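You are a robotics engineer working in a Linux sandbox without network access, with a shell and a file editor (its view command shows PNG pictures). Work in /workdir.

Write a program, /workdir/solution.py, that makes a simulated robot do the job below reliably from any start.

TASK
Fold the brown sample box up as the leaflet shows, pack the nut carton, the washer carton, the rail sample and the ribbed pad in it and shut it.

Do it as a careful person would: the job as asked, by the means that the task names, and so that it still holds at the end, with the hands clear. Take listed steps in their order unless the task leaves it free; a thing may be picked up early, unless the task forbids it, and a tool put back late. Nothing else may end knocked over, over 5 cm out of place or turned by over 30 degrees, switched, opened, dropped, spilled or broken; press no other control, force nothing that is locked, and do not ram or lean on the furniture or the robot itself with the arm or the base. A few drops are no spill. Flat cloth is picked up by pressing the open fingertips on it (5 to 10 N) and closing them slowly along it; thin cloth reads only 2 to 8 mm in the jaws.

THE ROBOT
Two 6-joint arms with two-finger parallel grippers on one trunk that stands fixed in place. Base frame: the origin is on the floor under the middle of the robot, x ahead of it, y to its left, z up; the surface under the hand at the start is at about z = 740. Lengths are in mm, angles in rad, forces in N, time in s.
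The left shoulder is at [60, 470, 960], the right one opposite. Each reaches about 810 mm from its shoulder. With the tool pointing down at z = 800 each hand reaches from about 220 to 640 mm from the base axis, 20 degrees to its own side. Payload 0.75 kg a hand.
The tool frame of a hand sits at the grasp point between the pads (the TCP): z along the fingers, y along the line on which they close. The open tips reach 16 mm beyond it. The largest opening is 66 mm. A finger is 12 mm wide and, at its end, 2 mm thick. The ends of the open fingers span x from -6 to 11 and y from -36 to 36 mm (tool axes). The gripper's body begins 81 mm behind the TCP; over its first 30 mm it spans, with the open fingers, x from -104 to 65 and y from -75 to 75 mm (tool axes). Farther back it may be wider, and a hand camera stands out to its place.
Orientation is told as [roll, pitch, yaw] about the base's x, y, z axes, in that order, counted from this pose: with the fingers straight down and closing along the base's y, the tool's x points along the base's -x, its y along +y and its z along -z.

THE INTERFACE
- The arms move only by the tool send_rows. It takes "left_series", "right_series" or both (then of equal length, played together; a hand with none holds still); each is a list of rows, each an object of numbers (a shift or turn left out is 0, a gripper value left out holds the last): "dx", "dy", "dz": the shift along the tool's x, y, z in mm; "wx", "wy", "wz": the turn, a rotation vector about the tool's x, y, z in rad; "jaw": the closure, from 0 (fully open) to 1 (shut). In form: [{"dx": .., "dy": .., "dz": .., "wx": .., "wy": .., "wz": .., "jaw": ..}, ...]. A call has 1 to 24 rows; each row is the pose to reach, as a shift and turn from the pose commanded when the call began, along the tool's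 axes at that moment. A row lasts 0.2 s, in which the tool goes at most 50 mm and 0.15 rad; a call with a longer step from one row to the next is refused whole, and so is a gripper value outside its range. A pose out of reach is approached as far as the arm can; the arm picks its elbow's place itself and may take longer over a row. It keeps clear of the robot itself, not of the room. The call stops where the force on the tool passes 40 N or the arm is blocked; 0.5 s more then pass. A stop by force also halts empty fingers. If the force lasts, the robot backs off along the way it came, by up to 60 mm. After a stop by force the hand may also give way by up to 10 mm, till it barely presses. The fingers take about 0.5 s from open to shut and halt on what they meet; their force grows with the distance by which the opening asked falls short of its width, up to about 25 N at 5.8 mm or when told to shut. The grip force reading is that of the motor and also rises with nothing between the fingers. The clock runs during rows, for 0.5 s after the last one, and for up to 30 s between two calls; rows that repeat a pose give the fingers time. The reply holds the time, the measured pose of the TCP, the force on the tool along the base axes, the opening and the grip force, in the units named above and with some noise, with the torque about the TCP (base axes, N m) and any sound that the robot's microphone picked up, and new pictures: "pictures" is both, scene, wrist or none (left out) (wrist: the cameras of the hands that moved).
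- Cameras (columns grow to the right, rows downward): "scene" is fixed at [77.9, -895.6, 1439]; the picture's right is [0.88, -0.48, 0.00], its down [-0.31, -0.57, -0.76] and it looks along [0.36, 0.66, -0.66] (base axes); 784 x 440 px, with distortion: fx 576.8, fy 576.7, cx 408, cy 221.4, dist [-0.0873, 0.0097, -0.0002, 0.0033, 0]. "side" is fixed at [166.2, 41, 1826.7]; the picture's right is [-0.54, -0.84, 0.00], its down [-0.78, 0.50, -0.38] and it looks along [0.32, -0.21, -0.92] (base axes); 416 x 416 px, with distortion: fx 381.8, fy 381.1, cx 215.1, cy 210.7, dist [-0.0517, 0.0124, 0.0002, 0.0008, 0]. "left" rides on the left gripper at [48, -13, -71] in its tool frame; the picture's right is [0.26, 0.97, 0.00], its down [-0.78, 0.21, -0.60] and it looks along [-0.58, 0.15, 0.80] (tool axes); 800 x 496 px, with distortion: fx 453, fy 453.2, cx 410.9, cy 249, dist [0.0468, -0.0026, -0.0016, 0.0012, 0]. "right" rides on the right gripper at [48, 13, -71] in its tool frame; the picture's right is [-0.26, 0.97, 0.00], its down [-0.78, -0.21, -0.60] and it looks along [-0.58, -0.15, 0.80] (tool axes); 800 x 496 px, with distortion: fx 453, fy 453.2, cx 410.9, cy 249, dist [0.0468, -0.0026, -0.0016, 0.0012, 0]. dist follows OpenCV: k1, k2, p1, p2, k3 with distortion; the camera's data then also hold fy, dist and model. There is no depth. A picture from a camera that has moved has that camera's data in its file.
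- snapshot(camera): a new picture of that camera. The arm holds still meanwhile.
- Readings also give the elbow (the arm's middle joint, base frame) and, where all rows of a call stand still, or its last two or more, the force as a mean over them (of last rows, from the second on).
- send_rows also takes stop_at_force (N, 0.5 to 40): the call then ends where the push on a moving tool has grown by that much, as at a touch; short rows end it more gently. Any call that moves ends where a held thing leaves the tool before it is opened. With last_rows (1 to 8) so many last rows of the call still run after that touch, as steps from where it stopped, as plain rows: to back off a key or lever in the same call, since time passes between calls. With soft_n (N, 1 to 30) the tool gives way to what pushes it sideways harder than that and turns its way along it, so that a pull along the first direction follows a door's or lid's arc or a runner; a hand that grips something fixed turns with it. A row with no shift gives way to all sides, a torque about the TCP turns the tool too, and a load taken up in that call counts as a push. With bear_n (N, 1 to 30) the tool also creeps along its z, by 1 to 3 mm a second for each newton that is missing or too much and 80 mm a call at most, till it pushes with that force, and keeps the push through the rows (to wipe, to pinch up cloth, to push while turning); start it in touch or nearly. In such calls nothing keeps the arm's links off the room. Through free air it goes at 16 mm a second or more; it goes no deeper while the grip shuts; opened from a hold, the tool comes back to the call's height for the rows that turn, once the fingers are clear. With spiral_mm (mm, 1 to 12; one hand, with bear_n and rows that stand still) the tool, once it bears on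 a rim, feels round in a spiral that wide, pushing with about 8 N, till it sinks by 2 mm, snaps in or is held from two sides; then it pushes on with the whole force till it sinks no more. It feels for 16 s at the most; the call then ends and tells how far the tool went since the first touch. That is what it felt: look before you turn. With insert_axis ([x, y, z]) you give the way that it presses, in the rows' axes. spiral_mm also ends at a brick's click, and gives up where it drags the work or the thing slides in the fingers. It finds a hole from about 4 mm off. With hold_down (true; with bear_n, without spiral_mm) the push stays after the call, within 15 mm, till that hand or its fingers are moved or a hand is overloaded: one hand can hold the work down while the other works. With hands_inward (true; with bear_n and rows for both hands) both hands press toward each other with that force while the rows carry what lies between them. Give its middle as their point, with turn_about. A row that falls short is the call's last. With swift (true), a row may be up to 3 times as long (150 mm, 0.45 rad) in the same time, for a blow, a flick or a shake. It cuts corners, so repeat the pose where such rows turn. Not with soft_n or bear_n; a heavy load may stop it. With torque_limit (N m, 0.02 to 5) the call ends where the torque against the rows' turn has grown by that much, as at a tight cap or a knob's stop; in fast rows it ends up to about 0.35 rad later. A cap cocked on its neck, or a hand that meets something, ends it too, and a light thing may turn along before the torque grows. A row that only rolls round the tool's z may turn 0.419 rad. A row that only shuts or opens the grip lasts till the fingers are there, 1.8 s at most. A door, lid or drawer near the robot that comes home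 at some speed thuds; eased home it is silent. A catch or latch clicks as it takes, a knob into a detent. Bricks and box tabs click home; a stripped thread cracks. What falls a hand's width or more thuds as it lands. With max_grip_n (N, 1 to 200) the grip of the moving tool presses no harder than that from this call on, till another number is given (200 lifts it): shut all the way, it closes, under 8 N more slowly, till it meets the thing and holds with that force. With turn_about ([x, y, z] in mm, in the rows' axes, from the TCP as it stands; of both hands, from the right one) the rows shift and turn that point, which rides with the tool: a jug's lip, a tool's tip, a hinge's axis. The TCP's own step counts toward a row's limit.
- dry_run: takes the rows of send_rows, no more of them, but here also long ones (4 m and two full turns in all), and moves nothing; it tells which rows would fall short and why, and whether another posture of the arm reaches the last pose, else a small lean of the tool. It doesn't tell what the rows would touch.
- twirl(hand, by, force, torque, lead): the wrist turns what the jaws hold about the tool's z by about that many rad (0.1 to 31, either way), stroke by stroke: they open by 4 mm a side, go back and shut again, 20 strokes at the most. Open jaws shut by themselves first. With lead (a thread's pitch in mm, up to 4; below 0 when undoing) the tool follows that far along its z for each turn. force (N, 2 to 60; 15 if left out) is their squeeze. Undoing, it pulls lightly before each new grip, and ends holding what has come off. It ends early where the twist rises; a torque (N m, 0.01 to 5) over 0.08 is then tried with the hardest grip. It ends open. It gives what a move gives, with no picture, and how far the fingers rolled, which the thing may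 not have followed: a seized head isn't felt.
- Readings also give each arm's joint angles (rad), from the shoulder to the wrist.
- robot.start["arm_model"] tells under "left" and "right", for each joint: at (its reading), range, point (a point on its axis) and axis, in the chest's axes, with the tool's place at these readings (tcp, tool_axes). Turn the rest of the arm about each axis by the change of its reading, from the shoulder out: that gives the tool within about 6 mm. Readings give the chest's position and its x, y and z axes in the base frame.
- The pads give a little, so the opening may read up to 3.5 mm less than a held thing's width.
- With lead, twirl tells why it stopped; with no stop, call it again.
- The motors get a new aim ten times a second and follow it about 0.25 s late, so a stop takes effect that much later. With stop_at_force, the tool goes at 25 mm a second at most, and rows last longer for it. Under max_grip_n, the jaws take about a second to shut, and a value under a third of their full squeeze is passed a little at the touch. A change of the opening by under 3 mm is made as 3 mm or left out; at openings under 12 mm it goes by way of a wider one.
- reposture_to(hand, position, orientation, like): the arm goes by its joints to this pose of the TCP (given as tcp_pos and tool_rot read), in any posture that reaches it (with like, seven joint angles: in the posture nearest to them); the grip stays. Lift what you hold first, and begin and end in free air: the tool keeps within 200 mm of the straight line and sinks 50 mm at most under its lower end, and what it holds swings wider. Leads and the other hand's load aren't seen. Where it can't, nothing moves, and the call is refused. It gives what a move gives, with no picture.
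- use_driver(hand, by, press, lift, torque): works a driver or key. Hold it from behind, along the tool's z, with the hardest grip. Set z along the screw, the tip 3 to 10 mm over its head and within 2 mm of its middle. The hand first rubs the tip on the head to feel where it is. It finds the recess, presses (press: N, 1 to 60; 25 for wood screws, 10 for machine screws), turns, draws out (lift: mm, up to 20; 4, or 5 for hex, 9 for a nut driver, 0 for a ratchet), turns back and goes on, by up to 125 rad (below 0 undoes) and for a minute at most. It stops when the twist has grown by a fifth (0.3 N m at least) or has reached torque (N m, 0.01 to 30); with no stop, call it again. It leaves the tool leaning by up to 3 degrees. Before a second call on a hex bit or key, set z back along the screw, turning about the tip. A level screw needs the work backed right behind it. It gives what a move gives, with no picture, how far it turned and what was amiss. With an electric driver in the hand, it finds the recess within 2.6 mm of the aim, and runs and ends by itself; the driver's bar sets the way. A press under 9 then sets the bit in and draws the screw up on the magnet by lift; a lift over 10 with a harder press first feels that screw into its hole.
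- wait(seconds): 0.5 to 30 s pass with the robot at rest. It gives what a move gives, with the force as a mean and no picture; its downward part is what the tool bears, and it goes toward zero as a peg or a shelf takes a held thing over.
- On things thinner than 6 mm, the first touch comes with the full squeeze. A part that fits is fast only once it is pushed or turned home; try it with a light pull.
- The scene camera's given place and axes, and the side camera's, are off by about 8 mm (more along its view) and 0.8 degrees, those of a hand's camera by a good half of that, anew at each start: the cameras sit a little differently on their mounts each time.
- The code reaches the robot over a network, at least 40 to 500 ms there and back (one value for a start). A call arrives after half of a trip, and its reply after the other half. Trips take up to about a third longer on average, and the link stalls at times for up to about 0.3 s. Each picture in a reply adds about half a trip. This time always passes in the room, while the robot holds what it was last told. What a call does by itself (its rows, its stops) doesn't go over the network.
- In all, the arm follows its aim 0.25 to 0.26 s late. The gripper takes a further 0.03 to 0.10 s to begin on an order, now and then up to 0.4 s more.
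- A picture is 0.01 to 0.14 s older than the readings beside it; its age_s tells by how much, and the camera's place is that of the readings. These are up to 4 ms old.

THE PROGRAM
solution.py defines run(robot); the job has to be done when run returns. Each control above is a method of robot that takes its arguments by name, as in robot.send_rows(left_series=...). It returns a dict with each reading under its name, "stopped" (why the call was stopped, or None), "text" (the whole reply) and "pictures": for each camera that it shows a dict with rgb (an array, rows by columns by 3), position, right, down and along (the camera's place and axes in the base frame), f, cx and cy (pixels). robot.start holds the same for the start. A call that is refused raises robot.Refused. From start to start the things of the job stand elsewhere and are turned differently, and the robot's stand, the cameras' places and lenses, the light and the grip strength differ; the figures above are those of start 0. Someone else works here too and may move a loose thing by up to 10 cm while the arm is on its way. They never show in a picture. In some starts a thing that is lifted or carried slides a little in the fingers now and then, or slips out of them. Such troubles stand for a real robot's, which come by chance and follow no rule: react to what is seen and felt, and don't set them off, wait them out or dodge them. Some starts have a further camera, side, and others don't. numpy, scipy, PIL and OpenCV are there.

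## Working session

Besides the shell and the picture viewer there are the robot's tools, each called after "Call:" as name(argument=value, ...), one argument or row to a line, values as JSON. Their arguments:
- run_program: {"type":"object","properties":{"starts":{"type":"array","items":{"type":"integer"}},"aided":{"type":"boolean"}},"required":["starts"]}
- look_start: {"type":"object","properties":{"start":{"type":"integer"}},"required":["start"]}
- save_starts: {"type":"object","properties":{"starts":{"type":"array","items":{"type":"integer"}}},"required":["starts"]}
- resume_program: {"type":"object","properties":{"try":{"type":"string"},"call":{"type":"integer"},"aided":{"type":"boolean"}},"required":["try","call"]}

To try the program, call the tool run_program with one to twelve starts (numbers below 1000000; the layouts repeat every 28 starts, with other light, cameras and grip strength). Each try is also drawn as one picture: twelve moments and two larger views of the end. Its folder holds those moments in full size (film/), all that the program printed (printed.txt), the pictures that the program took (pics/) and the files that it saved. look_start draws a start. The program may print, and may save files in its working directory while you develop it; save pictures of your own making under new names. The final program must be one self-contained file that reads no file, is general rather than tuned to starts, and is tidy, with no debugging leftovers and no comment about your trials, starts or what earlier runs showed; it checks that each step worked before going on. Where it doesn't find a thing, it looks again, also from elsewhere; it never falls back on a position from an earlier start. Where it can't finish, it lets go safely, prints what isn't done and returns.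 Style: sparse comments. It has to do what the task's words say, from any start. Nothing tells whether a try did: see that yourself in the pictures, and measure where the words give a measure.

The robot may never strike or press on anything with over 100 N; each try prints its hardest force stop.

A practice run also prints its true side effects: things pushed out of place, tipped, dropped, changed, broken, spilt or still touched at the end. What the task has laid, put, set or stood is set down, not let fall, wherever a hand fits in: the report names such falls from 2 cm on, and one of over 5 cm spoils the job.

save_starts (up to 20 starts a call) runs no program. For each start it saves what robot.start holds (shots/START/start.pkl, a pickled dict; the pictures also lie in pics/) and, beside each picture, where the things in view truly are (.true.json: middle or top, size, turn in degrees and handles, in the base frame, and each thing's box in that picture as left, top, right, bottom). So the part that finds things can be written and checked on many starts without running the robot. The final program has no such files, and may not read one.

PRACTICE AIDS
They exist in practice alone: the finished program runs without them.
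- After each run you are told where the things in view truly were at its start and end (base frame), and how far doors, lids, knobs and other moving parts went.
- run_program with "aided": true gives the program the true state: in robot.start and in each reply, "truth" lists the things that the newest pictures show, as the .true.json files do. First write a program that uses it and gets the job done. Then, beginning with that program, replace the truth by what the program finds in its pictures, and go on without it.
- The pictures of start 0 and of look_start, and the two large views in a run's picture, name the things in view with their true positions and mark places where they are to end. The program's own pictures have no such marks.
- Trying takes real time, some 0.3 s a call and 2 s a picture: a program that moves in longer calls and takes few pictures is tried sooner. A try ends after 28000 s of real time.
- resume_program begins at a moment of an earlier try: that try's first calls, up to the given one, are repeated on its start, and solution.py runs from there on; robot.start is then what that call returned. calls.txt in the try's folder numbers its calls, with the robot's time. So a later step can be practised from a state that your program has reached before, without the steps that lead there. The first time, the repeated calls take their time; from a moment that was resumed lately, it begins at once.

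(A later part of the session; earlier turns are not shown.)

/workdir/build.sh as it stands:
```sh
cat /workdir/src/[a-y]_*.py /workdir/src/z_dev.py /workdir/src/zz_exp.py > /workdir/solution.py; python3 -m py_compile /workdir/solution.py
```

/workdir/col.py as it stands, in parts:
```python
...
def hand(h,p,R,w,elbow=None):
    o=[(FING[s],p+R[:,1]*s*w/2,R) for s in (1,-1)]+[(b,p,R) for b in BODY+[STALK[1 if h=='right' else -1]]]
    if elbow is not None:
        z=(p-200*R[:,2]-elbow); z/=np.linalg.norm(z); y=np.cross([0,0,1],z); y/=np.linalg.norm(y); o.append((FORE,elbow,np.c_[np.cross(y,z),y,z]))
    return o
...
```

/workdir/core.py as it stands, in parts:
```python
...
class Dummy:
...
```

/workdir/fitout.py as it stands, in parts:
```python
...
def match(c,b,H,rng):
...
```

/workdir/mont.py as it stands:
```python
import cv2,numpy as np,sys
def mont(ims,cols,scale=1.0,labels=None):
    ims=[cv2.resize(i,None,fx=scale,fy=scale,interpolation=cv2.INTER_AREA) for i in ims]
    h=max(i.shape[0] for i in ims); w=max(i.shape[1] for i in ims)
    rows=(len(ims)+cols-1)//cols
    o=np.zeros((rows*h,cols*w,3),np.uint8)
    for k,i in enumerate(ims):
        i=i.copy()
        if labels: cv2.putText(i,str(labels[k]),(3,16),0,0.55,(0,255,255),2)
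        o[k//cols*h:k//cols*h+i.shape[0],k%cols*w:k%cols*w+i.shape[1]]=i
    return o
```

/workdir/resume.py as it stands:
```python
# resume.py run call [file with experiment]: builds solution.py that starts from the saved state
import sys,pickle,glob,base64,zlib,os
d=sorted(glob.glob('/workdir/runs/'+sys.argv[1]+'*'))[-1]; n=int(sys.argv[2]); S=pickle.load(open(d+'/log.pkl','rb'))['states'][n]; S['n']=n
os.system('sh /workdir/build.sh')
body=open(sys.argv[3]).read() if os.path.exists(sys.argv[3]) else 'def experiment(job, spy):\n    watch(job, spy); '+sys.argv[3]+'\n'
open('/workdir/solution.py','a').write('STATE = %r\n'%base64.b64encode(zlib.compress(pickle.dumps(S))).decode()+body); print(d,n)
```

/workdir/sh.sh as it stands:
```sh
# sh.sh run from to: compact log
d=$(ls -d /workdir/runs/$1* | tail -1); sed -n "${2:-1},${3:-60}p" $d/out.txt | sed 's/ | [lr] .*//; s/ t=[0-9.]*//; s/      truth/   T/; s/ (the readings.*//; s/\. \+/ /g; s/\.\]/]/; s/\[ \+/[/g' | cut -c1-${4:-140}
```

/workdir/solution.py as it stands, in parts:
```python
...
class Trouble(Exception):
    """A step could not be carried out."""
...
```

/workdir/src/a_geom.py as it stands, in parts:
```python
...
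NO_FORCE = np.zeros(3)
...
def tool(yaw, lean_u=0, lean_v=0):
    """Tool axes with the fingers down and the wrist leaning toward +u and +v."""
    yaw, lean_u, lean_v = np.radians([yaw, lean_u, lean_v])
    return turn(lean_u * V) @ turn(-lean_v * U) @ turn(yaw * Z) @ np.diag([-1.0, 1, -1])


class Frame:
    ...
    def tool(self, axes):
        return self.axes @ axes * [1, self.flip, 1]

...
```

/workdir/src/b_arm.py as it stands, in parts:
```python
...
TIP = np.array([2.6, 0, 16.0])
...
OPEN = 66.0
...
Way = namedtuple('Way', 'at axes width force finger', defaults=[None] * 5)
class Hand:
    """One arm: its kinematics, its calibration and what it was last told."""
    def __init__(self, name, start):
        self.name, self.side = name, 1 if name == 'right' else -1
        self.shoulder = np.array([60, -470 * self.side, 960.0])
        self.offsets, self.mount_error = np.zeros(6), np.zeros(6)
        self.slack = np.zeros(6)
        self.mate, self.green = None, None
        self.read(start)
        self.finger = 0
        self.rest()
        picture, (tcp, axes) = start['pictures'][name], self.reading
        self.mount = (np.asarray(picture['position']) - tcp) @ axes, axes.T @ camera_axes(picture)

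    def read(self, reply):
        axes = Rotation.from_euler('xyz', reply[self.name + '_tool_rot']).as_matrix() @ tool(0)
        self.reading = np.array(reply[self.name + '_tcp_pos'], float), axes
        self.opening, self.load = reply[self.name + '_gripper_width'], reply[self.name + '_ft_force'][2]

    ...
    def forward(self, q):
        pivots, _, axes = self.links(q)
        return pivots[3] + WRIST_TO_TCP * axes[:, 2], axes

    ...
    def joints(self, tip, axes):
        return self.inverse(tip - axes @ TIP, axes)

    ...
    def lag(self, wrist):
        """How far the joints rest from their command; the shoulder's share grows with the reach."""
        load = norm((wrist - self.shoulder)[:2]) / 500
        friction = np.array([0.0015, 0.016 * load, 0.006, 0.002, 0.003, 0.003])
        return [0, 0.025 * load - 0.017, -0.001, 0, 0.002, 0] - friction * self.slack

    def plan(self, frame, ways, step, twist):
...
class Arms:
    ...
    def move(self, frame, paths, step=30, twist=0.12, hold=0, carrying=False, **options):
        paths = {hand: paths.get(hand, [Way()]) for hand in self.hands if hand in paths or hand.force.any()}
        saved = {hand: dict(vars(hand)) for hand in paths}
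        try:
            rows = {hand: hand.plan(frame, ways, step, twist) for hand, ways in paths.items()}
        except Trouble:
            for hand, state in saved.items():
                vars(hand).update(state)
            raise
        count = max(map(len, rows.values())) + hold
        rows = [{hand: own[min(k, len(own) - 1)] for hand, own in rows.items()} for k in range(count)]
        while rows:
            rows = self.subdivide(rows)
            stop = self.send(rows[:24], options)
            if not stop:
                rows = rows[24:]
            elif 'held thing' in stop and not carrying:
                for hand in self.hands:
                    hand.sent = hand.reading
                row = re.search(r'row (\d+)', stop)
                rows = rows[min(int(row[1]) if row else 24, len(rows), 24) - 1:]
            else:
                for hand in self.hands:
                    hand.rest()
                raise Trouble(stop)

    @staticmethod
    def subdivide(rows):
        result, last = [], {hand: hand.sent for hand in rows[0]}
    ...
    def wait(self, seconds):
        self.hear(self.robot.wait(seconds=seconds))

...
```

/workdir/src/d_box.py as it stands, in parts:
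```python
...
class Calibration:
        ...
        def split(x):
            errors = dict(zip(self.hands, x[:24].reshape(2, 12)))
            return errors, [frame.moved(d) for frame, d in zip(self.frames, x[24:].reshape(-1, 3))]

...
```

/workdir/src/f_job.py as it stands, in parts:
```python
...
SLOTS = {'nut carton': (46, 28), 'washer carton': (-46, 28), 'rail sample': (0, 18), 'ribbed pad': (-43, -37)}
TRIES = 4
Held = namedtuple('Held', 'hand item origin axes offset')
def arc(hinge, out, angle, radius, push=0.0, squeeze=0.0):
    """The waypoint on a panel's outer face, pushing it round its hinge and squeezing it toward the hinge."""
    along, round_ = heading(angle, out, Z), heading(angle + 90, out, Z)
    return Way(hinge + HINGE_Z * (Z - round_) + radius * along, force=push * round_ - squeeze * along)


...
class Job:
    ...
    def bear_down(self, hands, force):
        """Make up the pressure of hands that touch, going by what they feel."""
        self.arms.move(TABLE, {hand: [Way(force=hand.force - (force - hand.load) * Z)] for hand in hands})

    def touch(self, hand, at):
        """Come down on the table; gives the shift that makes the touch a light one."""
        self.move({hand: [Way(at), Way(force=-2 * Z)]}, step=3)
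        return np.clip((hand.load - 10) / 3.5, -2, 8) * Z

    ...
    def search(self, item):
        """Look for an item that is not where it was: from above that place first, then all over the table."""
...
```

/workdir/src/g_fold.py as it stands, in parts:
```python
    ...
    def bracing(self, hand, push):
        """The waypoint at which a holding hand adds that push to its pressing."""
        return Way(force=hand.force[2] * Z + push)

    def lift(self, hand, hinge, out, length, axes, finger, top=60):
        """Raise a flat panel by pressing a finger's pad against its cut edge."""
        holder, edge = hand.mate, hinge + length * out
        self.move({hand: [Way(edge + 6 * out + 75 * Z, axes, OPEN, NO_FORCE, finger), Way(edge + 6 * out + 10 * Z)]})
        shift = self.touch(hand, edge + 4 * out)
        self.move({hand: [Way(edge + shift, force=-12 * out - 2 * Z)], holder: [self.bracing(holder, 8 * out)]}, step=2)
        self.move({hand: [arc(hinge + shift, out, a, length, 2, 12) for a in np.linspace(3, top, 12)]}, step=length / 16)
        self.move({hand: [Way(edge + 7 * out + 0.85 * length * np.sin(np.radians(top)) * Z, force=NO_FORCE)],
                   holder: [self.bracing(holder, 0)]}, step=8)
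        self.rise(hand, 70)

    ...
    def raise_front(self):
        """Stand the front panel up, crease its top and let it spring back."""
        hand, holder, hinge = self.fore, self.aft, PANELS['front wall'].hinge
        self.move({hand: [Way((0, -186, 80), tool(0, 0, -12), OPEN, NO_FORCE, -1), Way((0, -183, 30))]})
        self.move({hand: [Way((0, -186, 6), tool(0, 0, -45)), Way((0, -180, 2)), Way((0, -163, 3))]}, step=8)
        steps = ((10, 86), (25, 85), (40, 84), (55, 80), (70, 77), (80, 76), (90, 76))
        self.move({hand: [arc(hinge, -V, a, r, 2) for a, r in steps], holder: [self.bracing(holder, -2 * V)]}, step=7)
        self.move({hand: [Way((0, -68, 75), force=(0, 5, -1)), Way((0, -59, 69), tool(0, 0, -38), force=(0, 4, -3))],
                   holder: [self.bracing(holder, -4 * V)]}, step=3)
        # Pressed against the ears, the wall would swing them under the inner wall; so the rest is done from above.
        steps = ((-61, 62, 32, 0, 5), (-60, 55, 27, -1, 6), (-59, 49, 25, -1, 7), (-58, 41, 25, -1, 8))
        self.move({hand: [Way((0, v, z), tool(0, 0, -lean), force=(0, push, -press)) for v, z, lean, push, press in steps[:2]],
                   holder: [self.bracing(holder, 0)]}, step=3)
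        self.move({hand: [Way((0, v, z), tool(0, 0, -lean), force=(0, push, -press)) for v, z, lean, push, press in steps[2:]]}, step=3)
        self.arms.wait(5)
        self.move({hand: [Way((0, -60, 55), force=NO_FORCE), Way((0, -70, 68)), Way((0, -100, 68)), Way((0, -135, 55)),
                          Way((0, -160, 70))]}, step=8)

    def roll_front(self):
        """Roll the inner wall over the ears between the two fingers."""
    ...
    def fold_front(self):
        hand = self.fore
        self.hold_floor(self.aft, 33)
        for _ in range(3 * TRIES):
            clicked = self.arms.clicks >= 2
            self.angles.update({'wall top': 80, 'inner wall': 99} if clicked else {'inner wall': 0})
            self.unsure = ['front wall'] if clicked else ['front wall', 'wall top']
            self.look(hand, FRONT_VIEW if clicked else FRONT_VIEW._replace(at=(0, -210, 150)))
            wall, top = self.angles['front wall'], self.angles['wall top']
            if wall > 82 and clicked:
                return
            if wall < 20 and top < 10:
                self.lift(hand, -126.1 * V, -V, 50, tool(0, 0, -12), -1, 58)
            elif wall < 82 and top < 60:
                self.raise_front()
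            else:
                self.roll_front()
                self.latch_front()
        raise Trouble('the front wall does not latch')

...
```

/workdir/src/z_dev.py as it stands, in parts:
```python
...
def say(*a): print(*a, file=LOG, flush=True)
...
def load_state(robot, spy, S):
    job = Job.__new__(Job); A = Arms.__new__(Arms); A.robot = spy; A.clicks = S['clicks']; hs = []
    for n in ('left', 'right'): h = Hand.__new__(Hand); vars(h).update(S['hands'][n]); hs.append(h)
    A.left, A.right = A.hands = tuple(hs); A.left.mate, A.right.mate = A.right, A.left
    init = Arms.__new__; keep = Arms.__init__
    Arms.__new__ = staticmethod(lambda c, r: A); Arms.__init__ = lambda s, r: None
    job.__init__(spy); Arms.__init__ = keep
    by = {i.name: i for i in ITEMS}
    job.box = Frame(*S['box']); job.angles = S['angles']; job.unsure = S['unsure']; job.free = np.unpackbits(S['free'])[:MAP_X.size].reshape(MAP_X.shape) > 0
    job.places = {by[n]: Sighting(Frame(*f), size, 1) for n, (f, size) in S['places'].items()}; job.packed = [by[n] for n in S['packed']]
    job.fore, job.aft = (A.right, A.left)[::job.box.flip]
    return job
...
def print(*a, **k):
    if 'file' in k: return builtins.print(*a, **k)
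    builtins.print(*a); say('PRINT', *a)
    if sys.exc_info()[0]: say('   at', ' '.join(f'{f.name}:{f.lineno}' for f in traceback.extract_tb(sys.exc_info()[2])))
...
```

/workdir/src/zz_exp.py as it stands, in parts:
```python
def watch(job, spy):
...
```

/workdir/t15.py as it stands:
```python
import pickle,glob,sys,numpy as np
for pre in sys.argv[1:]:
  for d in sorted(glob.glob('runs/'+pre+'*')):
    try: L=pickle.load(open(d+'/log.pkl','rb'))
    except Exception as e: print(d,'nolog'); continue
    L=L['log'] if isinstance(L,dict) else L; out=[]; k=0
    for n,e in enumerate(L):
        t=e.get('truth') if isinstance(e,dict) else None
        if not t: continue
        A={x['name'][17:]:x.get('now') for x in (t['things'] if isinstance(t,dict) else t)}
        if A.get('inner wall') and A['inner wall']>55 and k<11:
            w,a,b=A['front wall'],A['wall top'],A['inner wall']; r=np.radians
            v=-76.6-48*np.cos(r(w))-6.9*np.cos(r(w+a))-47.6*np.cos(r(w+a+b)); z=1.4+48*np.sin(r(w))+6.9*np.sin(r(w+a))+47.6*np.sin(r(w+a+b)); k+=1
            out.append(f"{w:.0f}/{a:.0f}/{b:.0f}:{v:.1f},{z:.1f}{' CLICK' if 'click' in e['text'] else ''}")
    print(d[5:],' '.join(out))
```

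```bash
cd /workdir; sh sh.sh 052 76 125 120; python3 t15.py 052
```

```text
#287 latch_front:1389 r [0 -73 17] lag [-4.5  0 -4.6] w8.8
   T box [409, -37, 741] -4/0, inner wall=120, wall top=60
#288 latch_front:1390 r [-0 -74 12] lag [-3.9  0.9 -0.5] w8.8
   T box [408, -37, 742] -4/0, inner wall=122, wall top=58
#289 latch_front:1387 r [0 -73 17] lag [-4.5 -0.1 -4.4] w8.1
   T box [408, -37, 742] -4/1
#290 latch_front:1389 r [0 -73 17] lag [-4.5  0.1 -4 ] w8.8
   T box [408, -37, 741] -4/0, inner wall=120, wall top=60
#291 latch_front:1390 r [-0 -74 12] lag [-4.4  0.5 -0.4] w9.4
   T box [408, -38, 742] -4/1, inner wall=122, wall top=58
#292 latch_front:1387 r [0 -73 17] lag [-6.5 -0.4 -7.2] w8.1
   T box [408, -38, 743] -4/1
#293 latch_front:1389 r [0 -73 17] lag [-6.6 -0.4 -6.4] w8.8
   T box [408, -38, 741] -4/0
#294 latch_front:1390 r [-0 -74 12] lag [-6.7  0.8 -3.6] w9.6
   T box [409, -37, 741] -4/0
#295 latch_front:1387 r [0 -73 17] lag [-3.2  0.2  4.2] w7.9
#296 latch_front:1389 r [0 -73 17] lag [-3.2  0.4  4.3] w9.1
   T inner wall=120, wall top=60
#297 latch_front:1390 r [-0 -74 12] lag [-1 0.3  2 ] w10.1
   T inner wall=116, wall top=50
#298 latch_front:1393 r [-0 -74 12] lag [-1.7  0.8 -1.3] w29.8
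   T inner wall=76, wall top=33, front wall=52, right front ear=83, right side=84
#299 rise:877 r [407 -110 95] lag [-3.8 -2.9 -1.1] w29.6
#300 look:953 r [-0 -210 150] lag [-0.9 -1.7 -0.7] w63.6
LOOK 301 [412.6 -37.3] -4.0 front wall=53/52? wall top=97/33? inner wall=0/76
#302 roll_front:1374 r [0 -135 26] lag [-5.6 -4.6 -3.6] w63.6
   T front wall=81, right front ear=88
#303 roll_front:1376 r [-0 -80 42] lag [-5.1 -2 -3 ] w63.8
#304 roll_front:1380 r [0 -79 39] lag [-3.4 -2.6 -2 ] w46.3
   T inner wall=82, front wall=78
#305 roll_front:1380 r [0 -79 30] lag [-1.9 -2.9 -3.9] w43.6
   T inner wall=98, front wall=84, wall top=40, right side=89
#306 roll_front:1380 r [0 -79 21] lag [-2.6 -1.6 -3.1] w39.3
   T inner wall=108, front wall=88, wall top=43
#307 roll_front:1380 r [0 -79 14] lag [-4.9  1.6 -2.3] w30.2
   T inner wall=117, front wall=89
#308 roll_front:1381 r [0 -78 12] lag [-4.6  0.6 -1.3] w22.6
   T box [408, -37, 742] -4/0, inner wall=121, wall top=58, right front ear=90
#309 latch_front:1387 r [0 -73 17] lag [-5.4  0.9 -5.9] w8.2
   T box [408, -38, 742] -4/1
#310 latch_front:1389 r [0 -73 17] lag [-6 0.6 -5.4] w8.8
   T box [408, -38, 741] -4/0, wall top=60
#311 latch_front:1390 r [0 -74 12] lag [-6.2  1.6 -1.3] w8.8
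   T box [408, -38, 742] -4/1
#312 latch_front:1387 r [0 -73 17] lag [-6.2  0.6 -4.6] w8.1
   T box [408, -38, 743] -4/1
#313 latch_front:1389 r [0 -73 17] lag [-6.2  0.6 -4.1] w8.8
   T box [408, -38, 741] -4/0, inner wall=120
#314 latch_front:1390 r [0 -74 12] lag [-5.9  1.2 -1.3] w9.4Traceback (most recent call last):
  File "/workdir/t15.py", line 12, in <module>
    w,a,b=A['front wall'],A['wall top'],A['inner wall']; r=np.radians
                          ~^^^^^^^^^^^^
KeyError: 'wall top'
```

```bash
cd /workdir; cat > lag3.py <<'E'
from core import *
import re
H={n:Hand(n,Dummy(3).start) for n in ('left','right')}
D=[]
for d in sorted(glob.glob('runs/051*')+glob.glob('runs/047*')+glob.glob('runs/049*')+glob.glob('runs/052*')):
    L=pickle.load(open(d+'/log.pkl','rb'))['log']
    for n in H:
        S=[(e['qerr'][n],e[n+'_ft_force'],k) for k,e in enumerate(L) if n in e.get('qerr',{}) and not e['stopped']]
        S=[(q,k) for q,f,k in S if not q[3].any() and norm(f)<7.5 and abs(q[0]).max()<.05 and k>20]
        if len(S)>15: D.append((d[5:],n,S))
def tip(n,q,dq): a,R=H[n].forward(q); b,S=H[n].forward(q+dq); return b+S@TIP-a-R@TIP
for d,n,S in D:
    E=np.array([s[0][0] for s in S]); SL=np.array([s[0][2] for s in S]); T=np.array([tip(n,s[0][1],s[0][0]) for s in S])
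    print(d,n[0],len(S),'mean',(E.mean(0)*1000).round(1),'sd',(E.std(0)*1000).round(1),'slack',np.array([np.polyfit(SL[:,j],E[:,j],1)[0]*1000 for j in range(6)]).round(1),'tip',T.mean(0).round(1),T.std(0).round(1))
for name in ('none',.15,.3,.5,.8,'s.15','s.3'):
    R=[]
    for d,n,S in D:
        b=np.zeros(6); c=np.zeros(6)
        for (e,q,sl,f,lg),k in S:
            r=e-b-c*sl; R.append(tip(n,q,r))
            if name=='none': pass
            elif isinstance(name,str): a=float(name[1:]); b+=a*r; c+=a*r*sl*.5
            else: b+=name*r
    R=np.array(R); print(name,np.sqrt((R**2).mean(0)).round(2),np.percentile(abs(R),97,axis=0).round(1))
E
python3 lag3.py
```

```text
047_start3 l 35 mean [ 0.4 -3.7  4.7  2.  -2.  -2.3] sd [2.5 4.4 6.4 6.2 5.  6.2] slack [ 0.4  1.4 -3.4  0.2 -1.8  1.6] tip [-0.7 -0.1  0.6] [1.  1.5 1.5]
047_start3 r 34 mean [-0.4  0.3  0.7 -2.9 -0.6  2.1] sd [ 2.5  4.4  6.  10.9  5.6 10.1] slack [-0.9  0.8 -2.5 -5.4 -0.9 -4.2] tip [ 0.1 -0.4 -0.4] [1.1 1.  1.7]
049_start3 l 18 mean [ 1.9 -2.7  1.5  2.3 -2.1 -2.9] sd [3.1 4.3 5.  7.5 5.3 5.2] slack [ 1.6  2.8 -3.9 -1.5 -0.4  2.1] tip [-0.6 -1.2  0.8] [0.7 1.3 1.7]
049_start3 r 20 mean [-2.  -2.4  7.6  9.1 -7.7 -7.7] sd [2.8 4.4 3.6 8.5 4.9 5.8] slack [ 0.9  2.9 -1.5  3.   1.1  1.4] tip [-0.7  0.3 -0.7] [0.9 1.6 1.7]
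051_start11 l 49 mean [ 1.8 -2.4  3.5  7.6 -3.3 -3.5] sd [4.7 5.8 5.9 9.4 5.6 8.1] slack [ 2.6  3.7 -2.2  0.9 -0.4  1. ] tip [-2.  -1.4  0.2] [1.6 1.2 2.1]
051_start11 r 73 mean [ 0.4  0.8  5.8  3.  -6.1 -2.7] sd [ 3.4  6.4  9.1 12.2  9.1 11.8] slack [ 1.2  2.6 -1.9  1.2 -2.1  1.5] tip [-0.8 -0.3 -1.9] [1.5 1.5 2.3]
051_start20 l 35 mean [  0.    1.9   4.1 -15.7  -2.7  10. ] sd [ 3.4  6.4  8.4 10.3  5.5  8.9] slack [-0.2  3.  -1.1 -2.8 -0.2  0.9] tip [-1.3  3.2 -3.2] [1.6 2.  2.5]
051_start20 r 43 mean [-1.8  5.5  0.1 -2.1 -4.4  3.9] sd [2.6 7.  8.9 7.2 4.9 6.6] slack [-0.   0.9 -0.  -1.5 -1.   0.1] tip [ 0.8 -1.  -2.7] [1.7 1.  1.8]
051_start21 l 41 mean [-1.  -1.4  4.8  9.3 -0.5 -5.6] sd [2.7 6.  9.  5.5 5.6 4.2] slack [ 1.9 -0.   1.2 -0.8  2.1  0.2] tip [-1.6 -0.5 -0.6] [1.  1.6 1.9]
051_start21 r 34 mean [  0.5  -0.6   1.6 -10.1  -1.3   5.3] sd [ 2.6  5.6 10.   7.4  7.4  7.7] slack [ 0.8  0.1 -0.2  1.  -1.9  3.4] tip [ 0.4 -1.3 -0.6] [1.5 1.4 1.4]
051_start6 l 43 mean [-0.4 -1.9  1.8  3.1  0.3 -1.8] sd [2.3 5.2 6.  6.9 5.5 5.9] slack [-0.1  2.5  0.3 -1.5 -1.  -0.5] tip [-0.7 -0.1  0.5] [1.2 1.1 2.1]
051_start6 r 60 mean [-3.5  0.5  3.8  7.4 -2.3 -5.6] sd [4.8 3.9 5.9 6.2 5.  6.9] slack [-0.7  1.3  1.9  2.3 -0.3  2.2] tip [-0.4 -0.  -0.9] [1.  1.2 1.2]
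052_start11 r 70 mean [ 3.  -5.2 12.8 -1.  -7.3  0.5] sd [ 5.4  6.4 10.6 10.7  8.9  8.9] slack [ 1.9  2.1 -2.5 -1.7 -2.4  1. ] tip [-2.5 -0.6 -0.9] [1.5 1.7 1.9]
none [1.87 1.77 2.36] [4.1 3.9 5.6]
0.15 [1.52 1.54 1.8 ] [3.8 3.3 4.3]
0.3 [1.53 1.55 1.75] [3.9 3.3 4.1]
0.5 [1.59 1.6  1.77] [4.1 3.5 3.9]
0.8 [1.76 1.73 1.91] [4.4 4.1 4.3]
s.15 [1.63 1.59 1.82] [3.9 3.6 4.4]
s.3 [1.73 1.69 1.9 ] [4.  4.2 4.4]
```

```bash
cd /workdir; cat > x1.py <<'E'
def experiment(job, spy):
    watch(job, spy); job.holder = job.aft; hand, holder = job.fore, job.aft
    def st(tag):
        T = {k[17:]: v.get('now') for k, v in spy.things.items()}; e = spy.log[-1]
        say('==', tag, T['front wall'], T['wall top'], T['inner wall'], 'w', hand.opening, 'F', np.round(np.array(e[hand.name + '_ft_force']) @ job.box.axes), 'clicks', job.arms.clicks)
    job.roll_front()
    def pinch():
        job.move({hand: [Way((0, -73, 15), tool(0), 10, NO_FORCE, 0), Way((0, -73, 15), width=0)], holder: [job.bracing(holder, 0)]}, step=3, twist=.06, hold=5, max_grip_n=200); st('pinch')
    for grip, pull, press, lean in ((200, 0, 0, 8), (200, 0, 0, 16), (200, 0, 10, -10), (200, 10, 18, 0), (8, 0, 14, 0), (8, 8, 18, 0), (4, 12, 20, 0), (8, 8, 18, 10), (8, 8, 18, -10)):
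        try:
            pinch()
            job.move({hand: [Way()]}, hold=2, max_grip_n=grip)
            job.move({hand: [Way(force=(0, -pull, 0)), Way((0, -73, 15 - press / 6), tool(0, 0, lean), force=(0, -pull, -press / 2))], holder: [job.bracing(holder, pull * V)]}, step=2, twist=.05, hold=3); st((grip, pull, press, lean))
        except Trouble as t: say('trouble', t); job.bear_down([holder], 22)
        if job.arms.clicks >= 2: break
E
python3 resume.py 052 278 x1.py
```

```text
/workdir/runs/052_start11 278
```

Call:
resume_program(
  try="052_start11",
  call=278,
  aided=true,
)

```text
start 11: the program ran to its end; ended at 635 s after 34 calls; force stops 1, the hardest at 40 N; side effects: sb box is still touched; sb box front is still touched; sb box inner is still touched; picture: runs/053_start11/film.png
truly, at the start (base frame, mm): brown sample box middle [428.0, -189.0, 741.0], turned -17.0 degrees; nut carton middle [355.0, 132.0, 749.0], turned -8.0 degrees; brown sample box inside top [429.0, -187.0, 743.0], turned -17.0 degrees; washer carton middle [482.0, 213.0, 749.0], turned -132.0 degrees; rail sample middle [307.0, -397.0, 750.0], turned -124.0 degrees; ribbed pad middle [760.0, -336.0, 749.0], turned -153.0 degrees; brown sample box inner wall middle [383.0, -337.0, 741.0], turned to 0.0 degrees (shut 90.0, open 0.0); brown sample box wall top middle [391.0, -311.0, 741.0], turned to -0.0 degrees (shut 90.0, open 0.0); brown sample box front wall middle [399.0, -285.0, 741.0], turned to -0.0 degrees (shut 90.0, open 0.0); brown sample box right front ear middle [514.0, -322.0, 741.0], turned to -0.0 degrees (shut 90.0, open 0.0); brown sample box left front ear middle [283.0, -252.0, 741.0], turned to -0.0 degrees (shut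 90.0, open 0.0); brown sample box right side middle [544.0, -224.0, 741.0], turned to 0.0 degrees (shut 90.0, open 0.0); brown sample box left lid wing middle [381.0, 34.0, 741.0], turned to 0.0 degrees (shut 90.0, open 0.0); brown sample box left back ear middle [342.0, -58.0, 741.0], turned to 0.0 degrees (shut 90.0, open 0.0); brown sample box left side middle [313.0, -154.0, 741.0], turned to 0.0 degrees (shut 90.0, open 0.0); brown sample box lid middle [485.0, -1.0, 741.0], turned to 0.0 degrees (shut 90.0, open 0.0)
truly, at the end (base frame, mm): brown sample box middle [409.0, -39.0, 741.0], turned -4.0 degrees; nut carton middle [326.0, 323.0, 749.0], turned 22.0 degrees; brown sample box inside top [409.0, -38.0, 743.0], turned -4.0 degrees; washer carton middle [523.0, 331.0, 749.0], turned -132.0 degrees; rail sample middle [358.0, -445.0, 750.0], turned -125.0 degrees; ribbed pad middle [613.0, -383.0, 749.0], turned -156.0 degrees; brown sample box front wall middle [403.0, -116.0, 766.0], turned to 90.4 degrees (shut 90.0, open 0.0); brown sample box inner wall middle [404.0, -109.0, 769.0], turned to 119.2 degrees (shut 90.0, open 0.0); brown sample box wall top middle [403.0, -112.0, 791.0], turned to 58.7 degrees (shut 90.0, open 0.0); brown sample box back wall middle [416.0, 61.0, 741.0], turned to 0.1 degrees (shut 90.0, open 0.0); brown sample box right front ear middle [471.0, -117.0, 766.0], turned to 89.9 degrees (shut 90.0, open 0.0); brown sample box left back ear middle [344.0, 38.0, 766.0], turned to 91.4 degrees (shut 90.0, open 0.0); brown sample box right back ear middle [484.0, 33.0, 766.0], turned to 80.9 degrees (shut 90.0, open 0.0); brown sample box left side middle [312.0, -33.0, 766.0], turned to 89.6 degrees (shut 90.0, open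 0.0); brown sample box right side middle [505.0, -46.0, 766.0], turned to 88.6 degrees (shut 90.0, open 0.0); brown sample box lid middle [422.0, 156.0, 742.0], turned to -0.1 degrees (shut 90.0, open 0.0)
truly, parts that move: brown sample box inner wall turns from 90 (shut) to 0 (open) degrees: 0 at the start, 0 to 131.8 on the way, 119.2 at the end; brown sample box wall top turns from 90 (shut) to 0 (open) degrees: -0 at the start, -0.1 to 60.1 on the way, 58.7 at the end; brown sample box front wall turns from 90 (shut) to 0 (open) degrees: -0 at the start, -0.2 to 90.6 on the way, 90.4 at the end; brown sample box right front ear turns from 90 (shut) to 0 (open) degrees: -0 at the start, -0 to 90 on the way, 89.9 at the end; brown sample box left front ear turns from 90 (shut) to 0 (open) degrees: -0 at the start, -0 to 90 on the way, 89.9 at the end; brown sample box right side turns from 90 (shut) to 0 (open) degrees: 0 at the start, 0 to 89.4 on the way, 88.6 at the end; brown sample box left lid wing turns from 90 (shut) to 0 (open) degrees: 0 at the start, 0 to 0.5 on the way, 0.5 at the end; brown sample box left back ear turns from 90 (shut) to 0 (open) degrees: 0 at the start, 0 to 91.7 on the way, 91.4 at the end
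```

```bash
cd /workdir; grep -h "==\|trouble\|box \[\|Error" runs/053*/out.txt | cut -c1-120
```

```text
      truth box [409, -37, 741] -4/0, nut [326, 323, 749] 22/0, washer [523, 331, 749] -132/0, rail [358, -445, 750] -12
== pinch 90.6 57.2 122.0 w 8.1 F [ 7. 12. -6.] clicks 0
      truth box [409, -37, 742] -4/0, inner wall=120, wall top=60
== (200, 0, 0, 8) 90.5 59.6 119.8 w 9.2 F [ -8. -10.   2.] clicks 0
      truth box [409, -37, 741] -4/0, inner wall=122, wall top=58
== pinch 90.6 57.6 121.7 w 8.1 F [ 7. 11. -0.] clicks 0
      truth box [410, -37, 742] -3/1, inner wall=120, wall top=60
== (200, 0, 0, 16) 90.6 60.0 119.5 w 13.7 F [-11. -16.   7.] clicks 0
      truth box [410, -36, 741] -3/0
== pinch 90.5 59.2 120.3 w 8.1 F [10. 15. -3.] clicks 0
== (200, 0, 10, -10) 90.4 57.2 120.4 w 10.7 F [10. 17.  0.] clicks 0
      truth box [409, -37, 741] -4/0, inner wall=121
== pinch 90.6 57.9 121.4 w 8.1 F [-0.  0.  3.] clicks 0
== (200, 10, 18, 0) 90.5 59.5 120.0 w 8.1 F [-4. 13. 13.] clicks 0
      truth box [409, -37, 742] -4/0, wall top=58
== pinch 90.6 57.9 121.5 w 8.1 F [-1.  2. -3.] clicks 0
      truth box [409, -37, 741] -4/0, inner wall=120, wall top=60
== (8, 0, 14, 0) 90.5 59.9 119.5 w 8.7 F [-3. -4. 14.] clicks 0
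      truth box [409, -37, 742] -4/0, inner wall=122, wall top=58
== pinch 90.6 57.8 121.5 w 8.1 F [ 1.  4. -4.] clicks 0
      truth box [409, -37, 741] -4/0, inner wall=119, wall top=60
== (8, 8, 18, 0) 90.5 60.1 119.4 w 8.7 F [-1. 11. 14.] clicks 0
== pinch 90.6 57.8 121.5 w 8.1 F [ 9. 13. -5.] clicks 0
      truth box [409, -37, 742] -4/0
      truth box [409, -37, 741] -4/0, inner wall=120, wall top=60
== (4, 12, 20, 0) 90.6 59.5 119.9 w 17.8 F [-6.  9. 10.] clicks 0
      truth box [409, -39, 742] -4/0
== pinch 90.6 58.0 121.3 w 8.1 F [ 5.  6. -6.] clicks 0
      truth box [409, -39, 741] -4/0
== (8, 8, 18, 10) 90.5 60.1 119.4 w 11.6 F [-7.  2. 13.] clicks 0
== pinch 90.6 57.8 121.5 w 8.1 F [ 9. 12. -4.] clicks 0
== (8, 8, 18, -10) 90.4 58.7 119.2 w 11.4 F [ 9. 26.  0.] clicks 0
```

```bash
cd /workdir; cat > fl.py <<'E'
# fl.py run pattern: forces (box axes) and front chain angles per move
import sys,pickle,glob,re,numpy as np
from scipy.spatial.transform import Rotation as R
for pre in sys.argv[2:]:
  d=sorted(glob.glob('/workdir/runs/'+pre+'*'))[-1]; D=pickle.load(open(d+'/log.pkl','rb')); L=D['log']; print(d[14:])
  for l in open(d+'/out.txt'):
    m=re.match(r'#(\d+) (\S+) t=\S+ ([lr]) (\[[^]]*\]) lag (\[[^]]*\]) w(\S+)',l)
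    if m and re.search(sys.argv[1],m[2]):
        n=int(m[1]); e=L[n-1]; b=[v['box'] for v in D['views'] if v['box']][-1]; ax=R.from_rotvec([0,0,b[2]]).as_matrix()*[1,b[3],1]
        t=e.get('truth') or []; t=t['things'] if isinstance(t,dict) else t; A={x['name'][17:]:x.get('now') for x in t}
        at=np.array(m[4][1:-1].split(),float)+np.array(m[5][1:-1].split(),float)
        if at[1]>-30 or abs(at[0])>20: continue
        g=lambda k:'-' if A.get(k) is None else round(A[k])
        print(n,m[2][:5]+m[2][-3:],at.round().astype(int).tolist(),'F',(-np.array(e[{'l':'left','r':'right'}[m[3]]+'_ft_force'])@ax).round().astype(int).tolist(),f"{g('front wall')}/{g('wall top')}/{g('inner wall')} ears {g('left front ear')} {g('right front ear')} w{m[6]}",'CLICK'*('click' in e['text']),'STOP'*bool(e['stopped']))
E
python3 fl.py "lift|raise_front" 051_start21 051_start6 | grep -v "^[0-9]* lift:25[04]"; python3 fl.py "lift|touch|raise_front" 052 | head -18
```

```text
051_start21
167 lift:251 [2, -180, 0] F [2, 3, -4] 0/0/0 ears 93 85 w65.7  
168 lift:252 [-1, -176, 0] F [1, 15, -8] 0/0/0 ears 93 85 w66.0  
169 lift:253 [-1, -164, 33] F [0, 14, 1] 0/26/16 ears 93 85 w66.0  
176 raise341 [1, -184, 30] F [-2, -1, -4] 0/9/2 ears 93 85 w65.7  
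177 raise342 [0, -165, 2] F [5, 5, -4] 1/9/2 ears 93 85 w65.7  
178 raise344 [0, -79, 74] F [6, 8, -2] 80/17/7 ears 93 88 w66.0  
179 raise346 [-7, -61, 63] F [9, 12, -11] 91/37/10 ears 111 100 w65.7  
180 raise347 [-4, -54, 53] F [14, 16, -22] 91/58/33 ears 112 99 w64.7  
181 raise348 [-2, -52, 50] F [14, 12, -26] 91/62/42 ears 103 98 w64.7  
183 raise352 [0, -123, 34] F [-1, -1, -4] 48/58/19 ears 91 85 w65.7  
051_start6
194 lift:251 [-2, -180, 0] F [3, 5, -9] 0/0/0 ears 84 90 w66.0  
195 lift:252 [-2, -175, 0] F [6, 25, -10] 0/0/0 ears 84 90 w66.1  
196 lift:253 [-1, -164, 33] F [1, 15, 1] 0/21/22 ears 84 90 w66.0  
203 raise341 [-1, -183, 29] F [-2, -1, -3] 0/5/6 ears 84 90 w65.8  
204 raise342 [0, -163, 3] F [5, 4, -2] 1/6/7 ears 84 90 w65.9  
205 raise344 [-2, -78, 74] F [5, 9, -3] 81/13/13 ears 88 90 w66.0  
206 raise346 [-8, -59, 64] F [6, 11, -10] 91/34/19 ears 99 107 w65.4  
207 raise347 [-6, -50, 51] F [7, 7, -15] 91/59/36 ears 98 106 w64.6  
208 raise348 [-6, -55, 37] F [8, 4, -11] 88/97/36 ears 90 90 w64.7  
210 raise352 [-2, -121, 33] F [-2, -1, -3] 48/56/18 ears 84 89 w65.8  
052_start11
243 lift:265 [-2, -181, 8] F [-2, -1, -4] 0/0/0 ears 90 83 w66.0  
244 touch885 [-3, -180, 1] F [13, 9, -20] 0/0/0 ears 90 83 w66.0  
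245 lift:267 [-2, -175, 2] F [11, 21, -12] 0/0/0 ears 90 83 w66.0  
246 lift:268 [-3, -153, 43] F [4, 12, -6] 0/14/46 ears 90 83 w66.0  
247 lift:269 [-2, -182, 32] F [-10, -6, 5] 0/3/20 ears 90 83 w66.0  
251 raise356 [-2, -182, 27] F [-2, -1, -4] 0/3/20 ears 90 83 w66.0  
252 raise357 [0, -181, 2] F [2, 1, -6] 0/3/20 ears 90 83 w65.3  STOP
269 raise356 [-1, -188, 28] F [-2, -1, -3] 0/3/20 ears 90 83 w66.0  
270 raise357 [7, -178, 2] F [13, 16, -18] 0/3/20 ears 90 83 w65.8  
271 raise359 [-3, -81, 76] F [8, 7, -4] 70/11/36 ears 90 86 w66.0  
272 raise360 [-4, -55, 72] F [4, 5, -8] 89/14/42 ears 90 89 w65.4  
273 raise364 [-4, -62, 53] F [10, 5, -10] 76/17/98 ears 90 88 w65.4  
274 raise366 [-4, -57, 41] F [6, 3, -16] 86/16/121 ears 89 89 w65.0  
276 raise368 [-4, -161, 67] F [-8, -5, 6] 46/6/71 ears 89 83 w66.0  
536 raise356 [-4, -183, 32] F [-2, -2, -2] 53/31/70 ears 94 83 w64.7  
537 raise357 [-2, -164, 3] F [6, 2, -5] 53/31/70 ears 94 83 w64.7  
538 raise359 [-6, -74, 78] F [8, 4, -3] 53/31/70 ears 94 83 w64.7  
```

```bash
cd /workdir; python3 - <<'E'
def sub(f,a,b):
    s=open('src/'+f).read(); assert s.count(a)==1,(f,a,s.count(a)); open('src/'+f,'w').write(s.replace(a,b))
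sub('b_arm.py',"self.slack = np.zeros(6)","self.slack, self.drift = np.zeros(6), np.zeros(6)")
sub('b_arm.py',"- friction * self.slack\n","""- friction * self.slack + self.drift

    def learn(self):
        \"\"\"After a move through free air, take up a part of what the joints have missed.\"\"\"
        missed = self.joints(*self.tip()) - self.joints(*self.aim)
        if not self.force.any() and norm(self.felt) < 7.5 and abs(missed).max() < 0.05:
            self.drift = np.clip(self.drift + 0.25 * missed, -0.03, 0.03)
""")
sub('b_arm.py',"self.opening, self.load = reply[self.name + '_gripper_width'], reply[self.name + '_ft_force'][2]","self.opening, self.felt = reply[self.name + '_gripper_width'], reply[self.name + '_ft_force']")
sub('b_arm.py',"""                raise Trouble(stop)
""","""                raise Trouble(stop)
        for hand in paths:
            hand.learn()
""")
sub('f_job.py',"(force - hand.load)","(force - hand.felt[2])")
sub('f_job.py',"(hand.load - 10)","(hand.felt[2] - 10)")
sub('g_fold.py',"axes, finger, top=60):","axes, finger, top=60, squeeze=12):")
sub('g_fold.py',"""        self.move({hand: [arc(hinge + shift, out, a, length, 2, 12) for a in np.linspace(3, top, 12)]}, step=length / 16)
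""","""        steps = np.linspace((3, 2, 12), (top, 2 + (12 - squeeze) / 2, squeeze), 12)
        self.move({hand: [arc(hinge + shift, out, a, length, *forces) for a, *forces in steps]}, step=length / 16)
""")
sub('g_fold.py',"tool(0, 0, -12), -1, 58)","tool(0, 0, -12), -1, 46, 3)")
s=open('src/g_fold.py').read()
a=s.index("        self.move({hand: [Way((0, -186, 80), tool(0, 0, -12)"); b=s.index("        self.arms.wait(5)\n        self.move({hand: [Way((0, -60, 55)")
s=s[:a]+'''        self.move({hand: [Way((0, -190, 80), tool(0, 0, -30), OPEN, NO_FORCE, -1), Way((0, -188, 12), tool(0, 0, -45))]})
        shift = self.touch(hand, (0, -186, 0))
        self.move({hand: [Way((0, -185, 4) + shift, force=NO_FORCE), Way((0, -163, 4) + shift)]}, step=8)
        steps = ((10, 86), (25, 85), (40, 84), (55, 76), (70, 72), (80, 72), (90, 72))
        self.move({hand: [arc(hinge, -V, a, r, 2) for a, r in steps], holder: [self.bracing(holder, -2 * V)]}, step=7)
        self.move({hand: [Way((0, -69, 71), force=(0, 7, -3)), Way((0, -60, 65), force=(0, 7, -6))],
                   holder: [self.bracing(holder, -5 * V)]}, step=3)
        # Pressed against the ears, the wall would swing them under the inner wall; so the rest is done from above.
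        steps = ((-64, 62, 45, 7), (-62, 55, 42, 9), (-60, 48, 36, 10), (-57, 41, 30, 10))
        ways = [Way((0, v, z), tool(0, 0, -lean), force=-press * Z) for v, z, lean, press in steps]
        for way in ways:
            self.move({hand: [way], holder: [self.bracing(holder, 0)]}, step=3)
'''+s[b:]
open('src/g_fold.py','w').write(s)
s=open('src/z_dev.py').read()
s=s.replace("vars(h).update(S['hands'][n]);","vars(h).update({'drift': np.zeros(6), 'felt': np.zeros(3), **S['hands'][n]});")
open('src/z_dev.py','w').write(s)
E
python3 resume.py 051_start11 234 "steps(job, spy, 4, 5)"; sed -i 's/^TRIES = 4/TRIES = 2/' solution.py
```

```text
/workdir/runs/051_start11 234
```

Call:
resume_program(
  try="051_start11",
  call=234,
  aided=true,
)

```text
start 11: the program ran to its end; ended at 581 s after 54 calls; force stops 0; side effects: sb box is still touched; picture: runs/054_start11/film.png
truly, at the start (base frame, mm): brown sample box middle [428.0, -189.0, 741.0], turned -17.0 degrees; nut carton middle [355.0, 132.0, 749.0], turned -8.0 degrees; brown sample box inside top [429.0, -187.0, 743.0], turned -17.0 degrees; washer carton middle [482.0, 213.0, 749.0], turned -132.0 degrees; rail sample middle [307.0, -397.0, 750.0], turned -124.0 degrees; ribbed pad middle [760.0, -336.0, 749.0], turned -153.0 degrees; brown sample box inner wall middle [383.0, -337.0, 741.0], turned to 0.0 degrees (shut 90.0, open 0.0); brown sample box wall top middle [391.0, -311.0, 741.0], turned to -0.0 degrees (shut 90.0, open 0.0); brown sample box front wall middle [399.0, -285.0, 741.0], turned to -0.0 degrees (shut 90.0, open 0.0); brown sample box right front ear middle [514.0, -322.0, 741.0], turned to -0.0 degrees (shut 90.0, open 0.0); brown sample box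 left front ear middle [283.0, -252.0, 741.0], turned to -0.0 degrees (shut 90.0, open 0.0); brown sample box right side middle [544.0, -224.0, 741.0], turned to 0.0 degrees (shut 90.0, open 0.0); brown sample box left lid wing middle [381.0, 34.0, 741.0], turned to 0.0 degrees (shut 90.0, open 0.0); brown sample box left back ear middle [342.0, -58.0, 741.0], turned to 0.0 degrees (shut 90.0, open 0.0); brown sample box left side middle [313.0, -154.0, 741.0], turned to 0.0 degrees (shut 90.0, open 0.0); brown sample box lid middle [485.0, -1.0, 741.0], turned to 0.0 degrees (shut 90.0, open 0.0)
truly, at the end (base frame, mm): brown sample box middle [408.0, -39.0, 741.0], turned -5.0 degrees; nut carton middle [326.0, 323.0, 749.0], turned 22.0 degrees; brown sample box inside top [408.0, -37.0, 743.0], turned -5.0 degrees; washer carton middle [523.0, 331.0, 749.0], turned -132.0 degrees; rail sample middle [358.0, -445.0, 750.0], turned -125.0 degrees; ribbed pad middle [613.0, -383.0, 749.0], turned -156.0 degrees; brown sample box back wall middle [416.0, 62.0, 741.0], turned to 0.1 degrees (shut 90.0, open 0.0); brown sample box left back ear middle [344.0, 39.0, 766.0], turned to 91.5 degrees (shut 90.0, open 0.0); brown sample box right back ear middle [484.0, 33.0, 766.0], turned to 80.9 degrees (shut 90.0, open 0.0); brown sample box left side middle [311.0, -31.0, 766.0], turned to 89.2 degrees (shut 90.0, open 0.0); brown sample box right side middle [504.0, -46.0, 766.0], turned to 88.8 degrees (shut 90.0, open 0.0); brown sample box inner wall middle [402.0, -108.0, 767.0], turned to 99.6 degrees (shut 90.0, open 0.0); brown sample box front wall middle [402.0, -115.0, 766.0], turned to 89.5 degrees (shut 90.0, open 0.0); brown sample box wall top middle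 [402.0, -112.0, 790.0], turned to 79.4 degrees (shut 90.0, open 0.0); brown sample box right front ear middle [469.0, -117.0, 766.0], turned to 89.6 degrees (shut 90.0, open 0.0); brown sample box lid middle [423.0, 157.0, 742.0], turned to -0.1 degrees (shut 90.0, open 0.0)
truly, parts that move: brown sample box inner wall turns from 90 (shut) to 0 (open) degrees: 0 at the start, 0 to 110.6 on the way, 99.6 at the end; brown sample box wall top turns from 90 (shut) to 0 (open) degrees: -0 at the start, -0.1 to 98.5 on the way, 79.4 at the end; brown sample box front wall turns from 90 (shut) to 0 (open) degrees: -0 at the start, -0 to 91.3 on the way, 89.5 at the end; brown sample box right front ear turns from 90 (shut) to 0 (open) degrees: -0 at the start, -0 to 98.7 on the way, 89.6 at the end; brown sample box left front ear turns from 90 (shut) to 0 (open) degrees: -0 at the start, -0 to 109.7 on the way, 89.6 at the end; brown sample box right side turns from 90 (shut) to 0 (open) degrees: 0 at the start, 0 to 90.6 on the way, 88.8 at the end; brown sample box left lid wing turns from 90 (shut) to 0 (open) degrees: 0 at the start, 0 to 0.5 on the way, 0.5 at the end; brown sample box left back ear turns from 90 (shut) to 0 (open) degrees: 0 at the start, 0 to 91.7 on the way, 91.5 at the end
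done 581.2
```

```bash
cd /workdir; python3 fl.py "lift|touch|_front" 054 | head -60; grep "LOOK\|PRINT" runs/054*/out.txt | cut -c1-140 | head -20
```

```text
054_start11
243 lift:273 [-2, -181, 9] F [0, -1, -4] 0/0/0 ears 90 83 w66.0  
244 touch893 [0, -180, 1] F [8, 9, -15] 0/0/0 ears 90 83 w66.0  
245 lift:275 [0, -176, 1] F [7, 23, -14] 0/0/0 ears 90 83 w66.0  
246 lift:277 [0, -162, 38] F [1, 11, 2] 1/28/17 ears 90 83 w66.0  
247 lift:278 [0, -183, 28] F [-8, -7, 5] 0/11/3 ears 90 83 w66.0  
251 raise365 [-1, -183, 12] F [-2, -1, -3] 0/11/3 ears 90 83 w66.0  
252 touch893 [0, -182, 2] F [7, 8, -16] 0/11/3 ears 90 83 w65.4  
253 raise367 [-1, -160, 5] F [6, 4, -4] 1/12/3 ears 90 83 w66.0  
254 raise369 [-1, -77, 75] F [7, 8, -3] 80/20/8 ears 90 88 w66.0  
255 raise370 [-5, -54, 66] F [7, 11, -8] 91/44/12 ears 110 99 w66.0  
256 raise376 [-5, -58, 63] F [0, -2, -11] 91/46/12 ears 102 96 w65.0  
257 raise376 [-4, -58, 56] F [5, 4, -11] 88/72/11 ears 95 95 w64.7  
258 raise376 [-4, -58, 49] F [8, 8, -16] 86/95/12 ears 94 90 w65.0  
259 raise376 [-2, -55, 47] F [9, 9, -18] 88/96/14 ears 95 91 w65.1  
261 raise378 [1, -159, 69] F [-8, -6, 6] 50/56/7 ears 92 83 w66.0  
264 roll_384 [-3, -130, 26] F [6, 4, -5] 51/66/8 ears 92 83 w66.0  
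265 roll_386 [-1, -76, 42] F [7, 9, -4] 91/55/7 ears 92 97 w66.0  
266 roll_390 [1, -76, 39] F [5, 8, -4] 90/55/7 ears 95 97 w46.1  
267 roll_390 [1, -76, 29] F [3, 5, -4] 91/82/11 ears 94 97 w43.2  
268 roll_390 [2, -77, 25] F [7, 9, -9] 91/98/21 ears 93 93 w36.7  
270 roll_390 [4, -76, 20] F [6, 9, -4] 90/98/44 ears 92 91 w29.9  
272 roll_391 [4, -76, 20] F [8, 11, -5] 90/98/56 ears 91 90 w23.3  
273 latch397 [3, -68, 22] F [-11, -16, 12] 89/88/74 ears 90 90 w17.9  
274 latch399 [2, -68, 22] F [-9, -14, 11] 89/88/75 ears 90 90 w18.2  
275 latch400 [2, -68, 21] F [5, 4, -7] 89/88/75 ears 90 90 w18.2  
276 latch397 [2, -70, 22] F [-5, -8, 12] 89/79/89 ears 90 90 w14.8  
277 latch399 [2, -70, 22] F [-8, -12, 10] 89/78/90 ears 90 90 w15.3  
278 latch400 [3, -70, 22] F [7, 9, -10] 89/78/90 ears 90 90 w16.2  
279 latch397 [3, -72, 22] F [-10, -12, 10] 90/70/111 ears 90 90 w8.3  
280 latch399 [2, -72, 22] F [-9, -13, 10] 90/70/111 ears 90 90 w8.3  
281 latch400 [3, -72, 22] F [-2, -4, 3] 90/72/108 ears 90 90 w9.8  
282 latch397 [6, -73, 27] F [-3, -4, 8] 90/76/104 ears 90 90 w8.5  
283 latch399 [6, -73, 27] F [4, 5, 9] 90/76/104 ears 90 90 w9.0  
284 latch400 [6, -74, 23] F [8, 11, -10] 90/80/101 ears 90 90 w10.1 CLICK 
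285 latch403 [6, -74, 18] F [-4, -4, -2] 90/79/100 ears 90 90 w30.2  
LOOK 242 [411.7 -38.2] -4.2 front wall=0/0? wall top=1/-0?
LOOK 250 [411.4 -38.3] -4.1 front wall=0/0? wall top=14/11?
LOOK 263 [411.5 -37.2] -4.0 front wall=49/50? wall top=66/56? inner wall=0/7
LOOK 288 [410.5 -36.8] -4.8 front wall=104/90?
PRINT done 581.2
```

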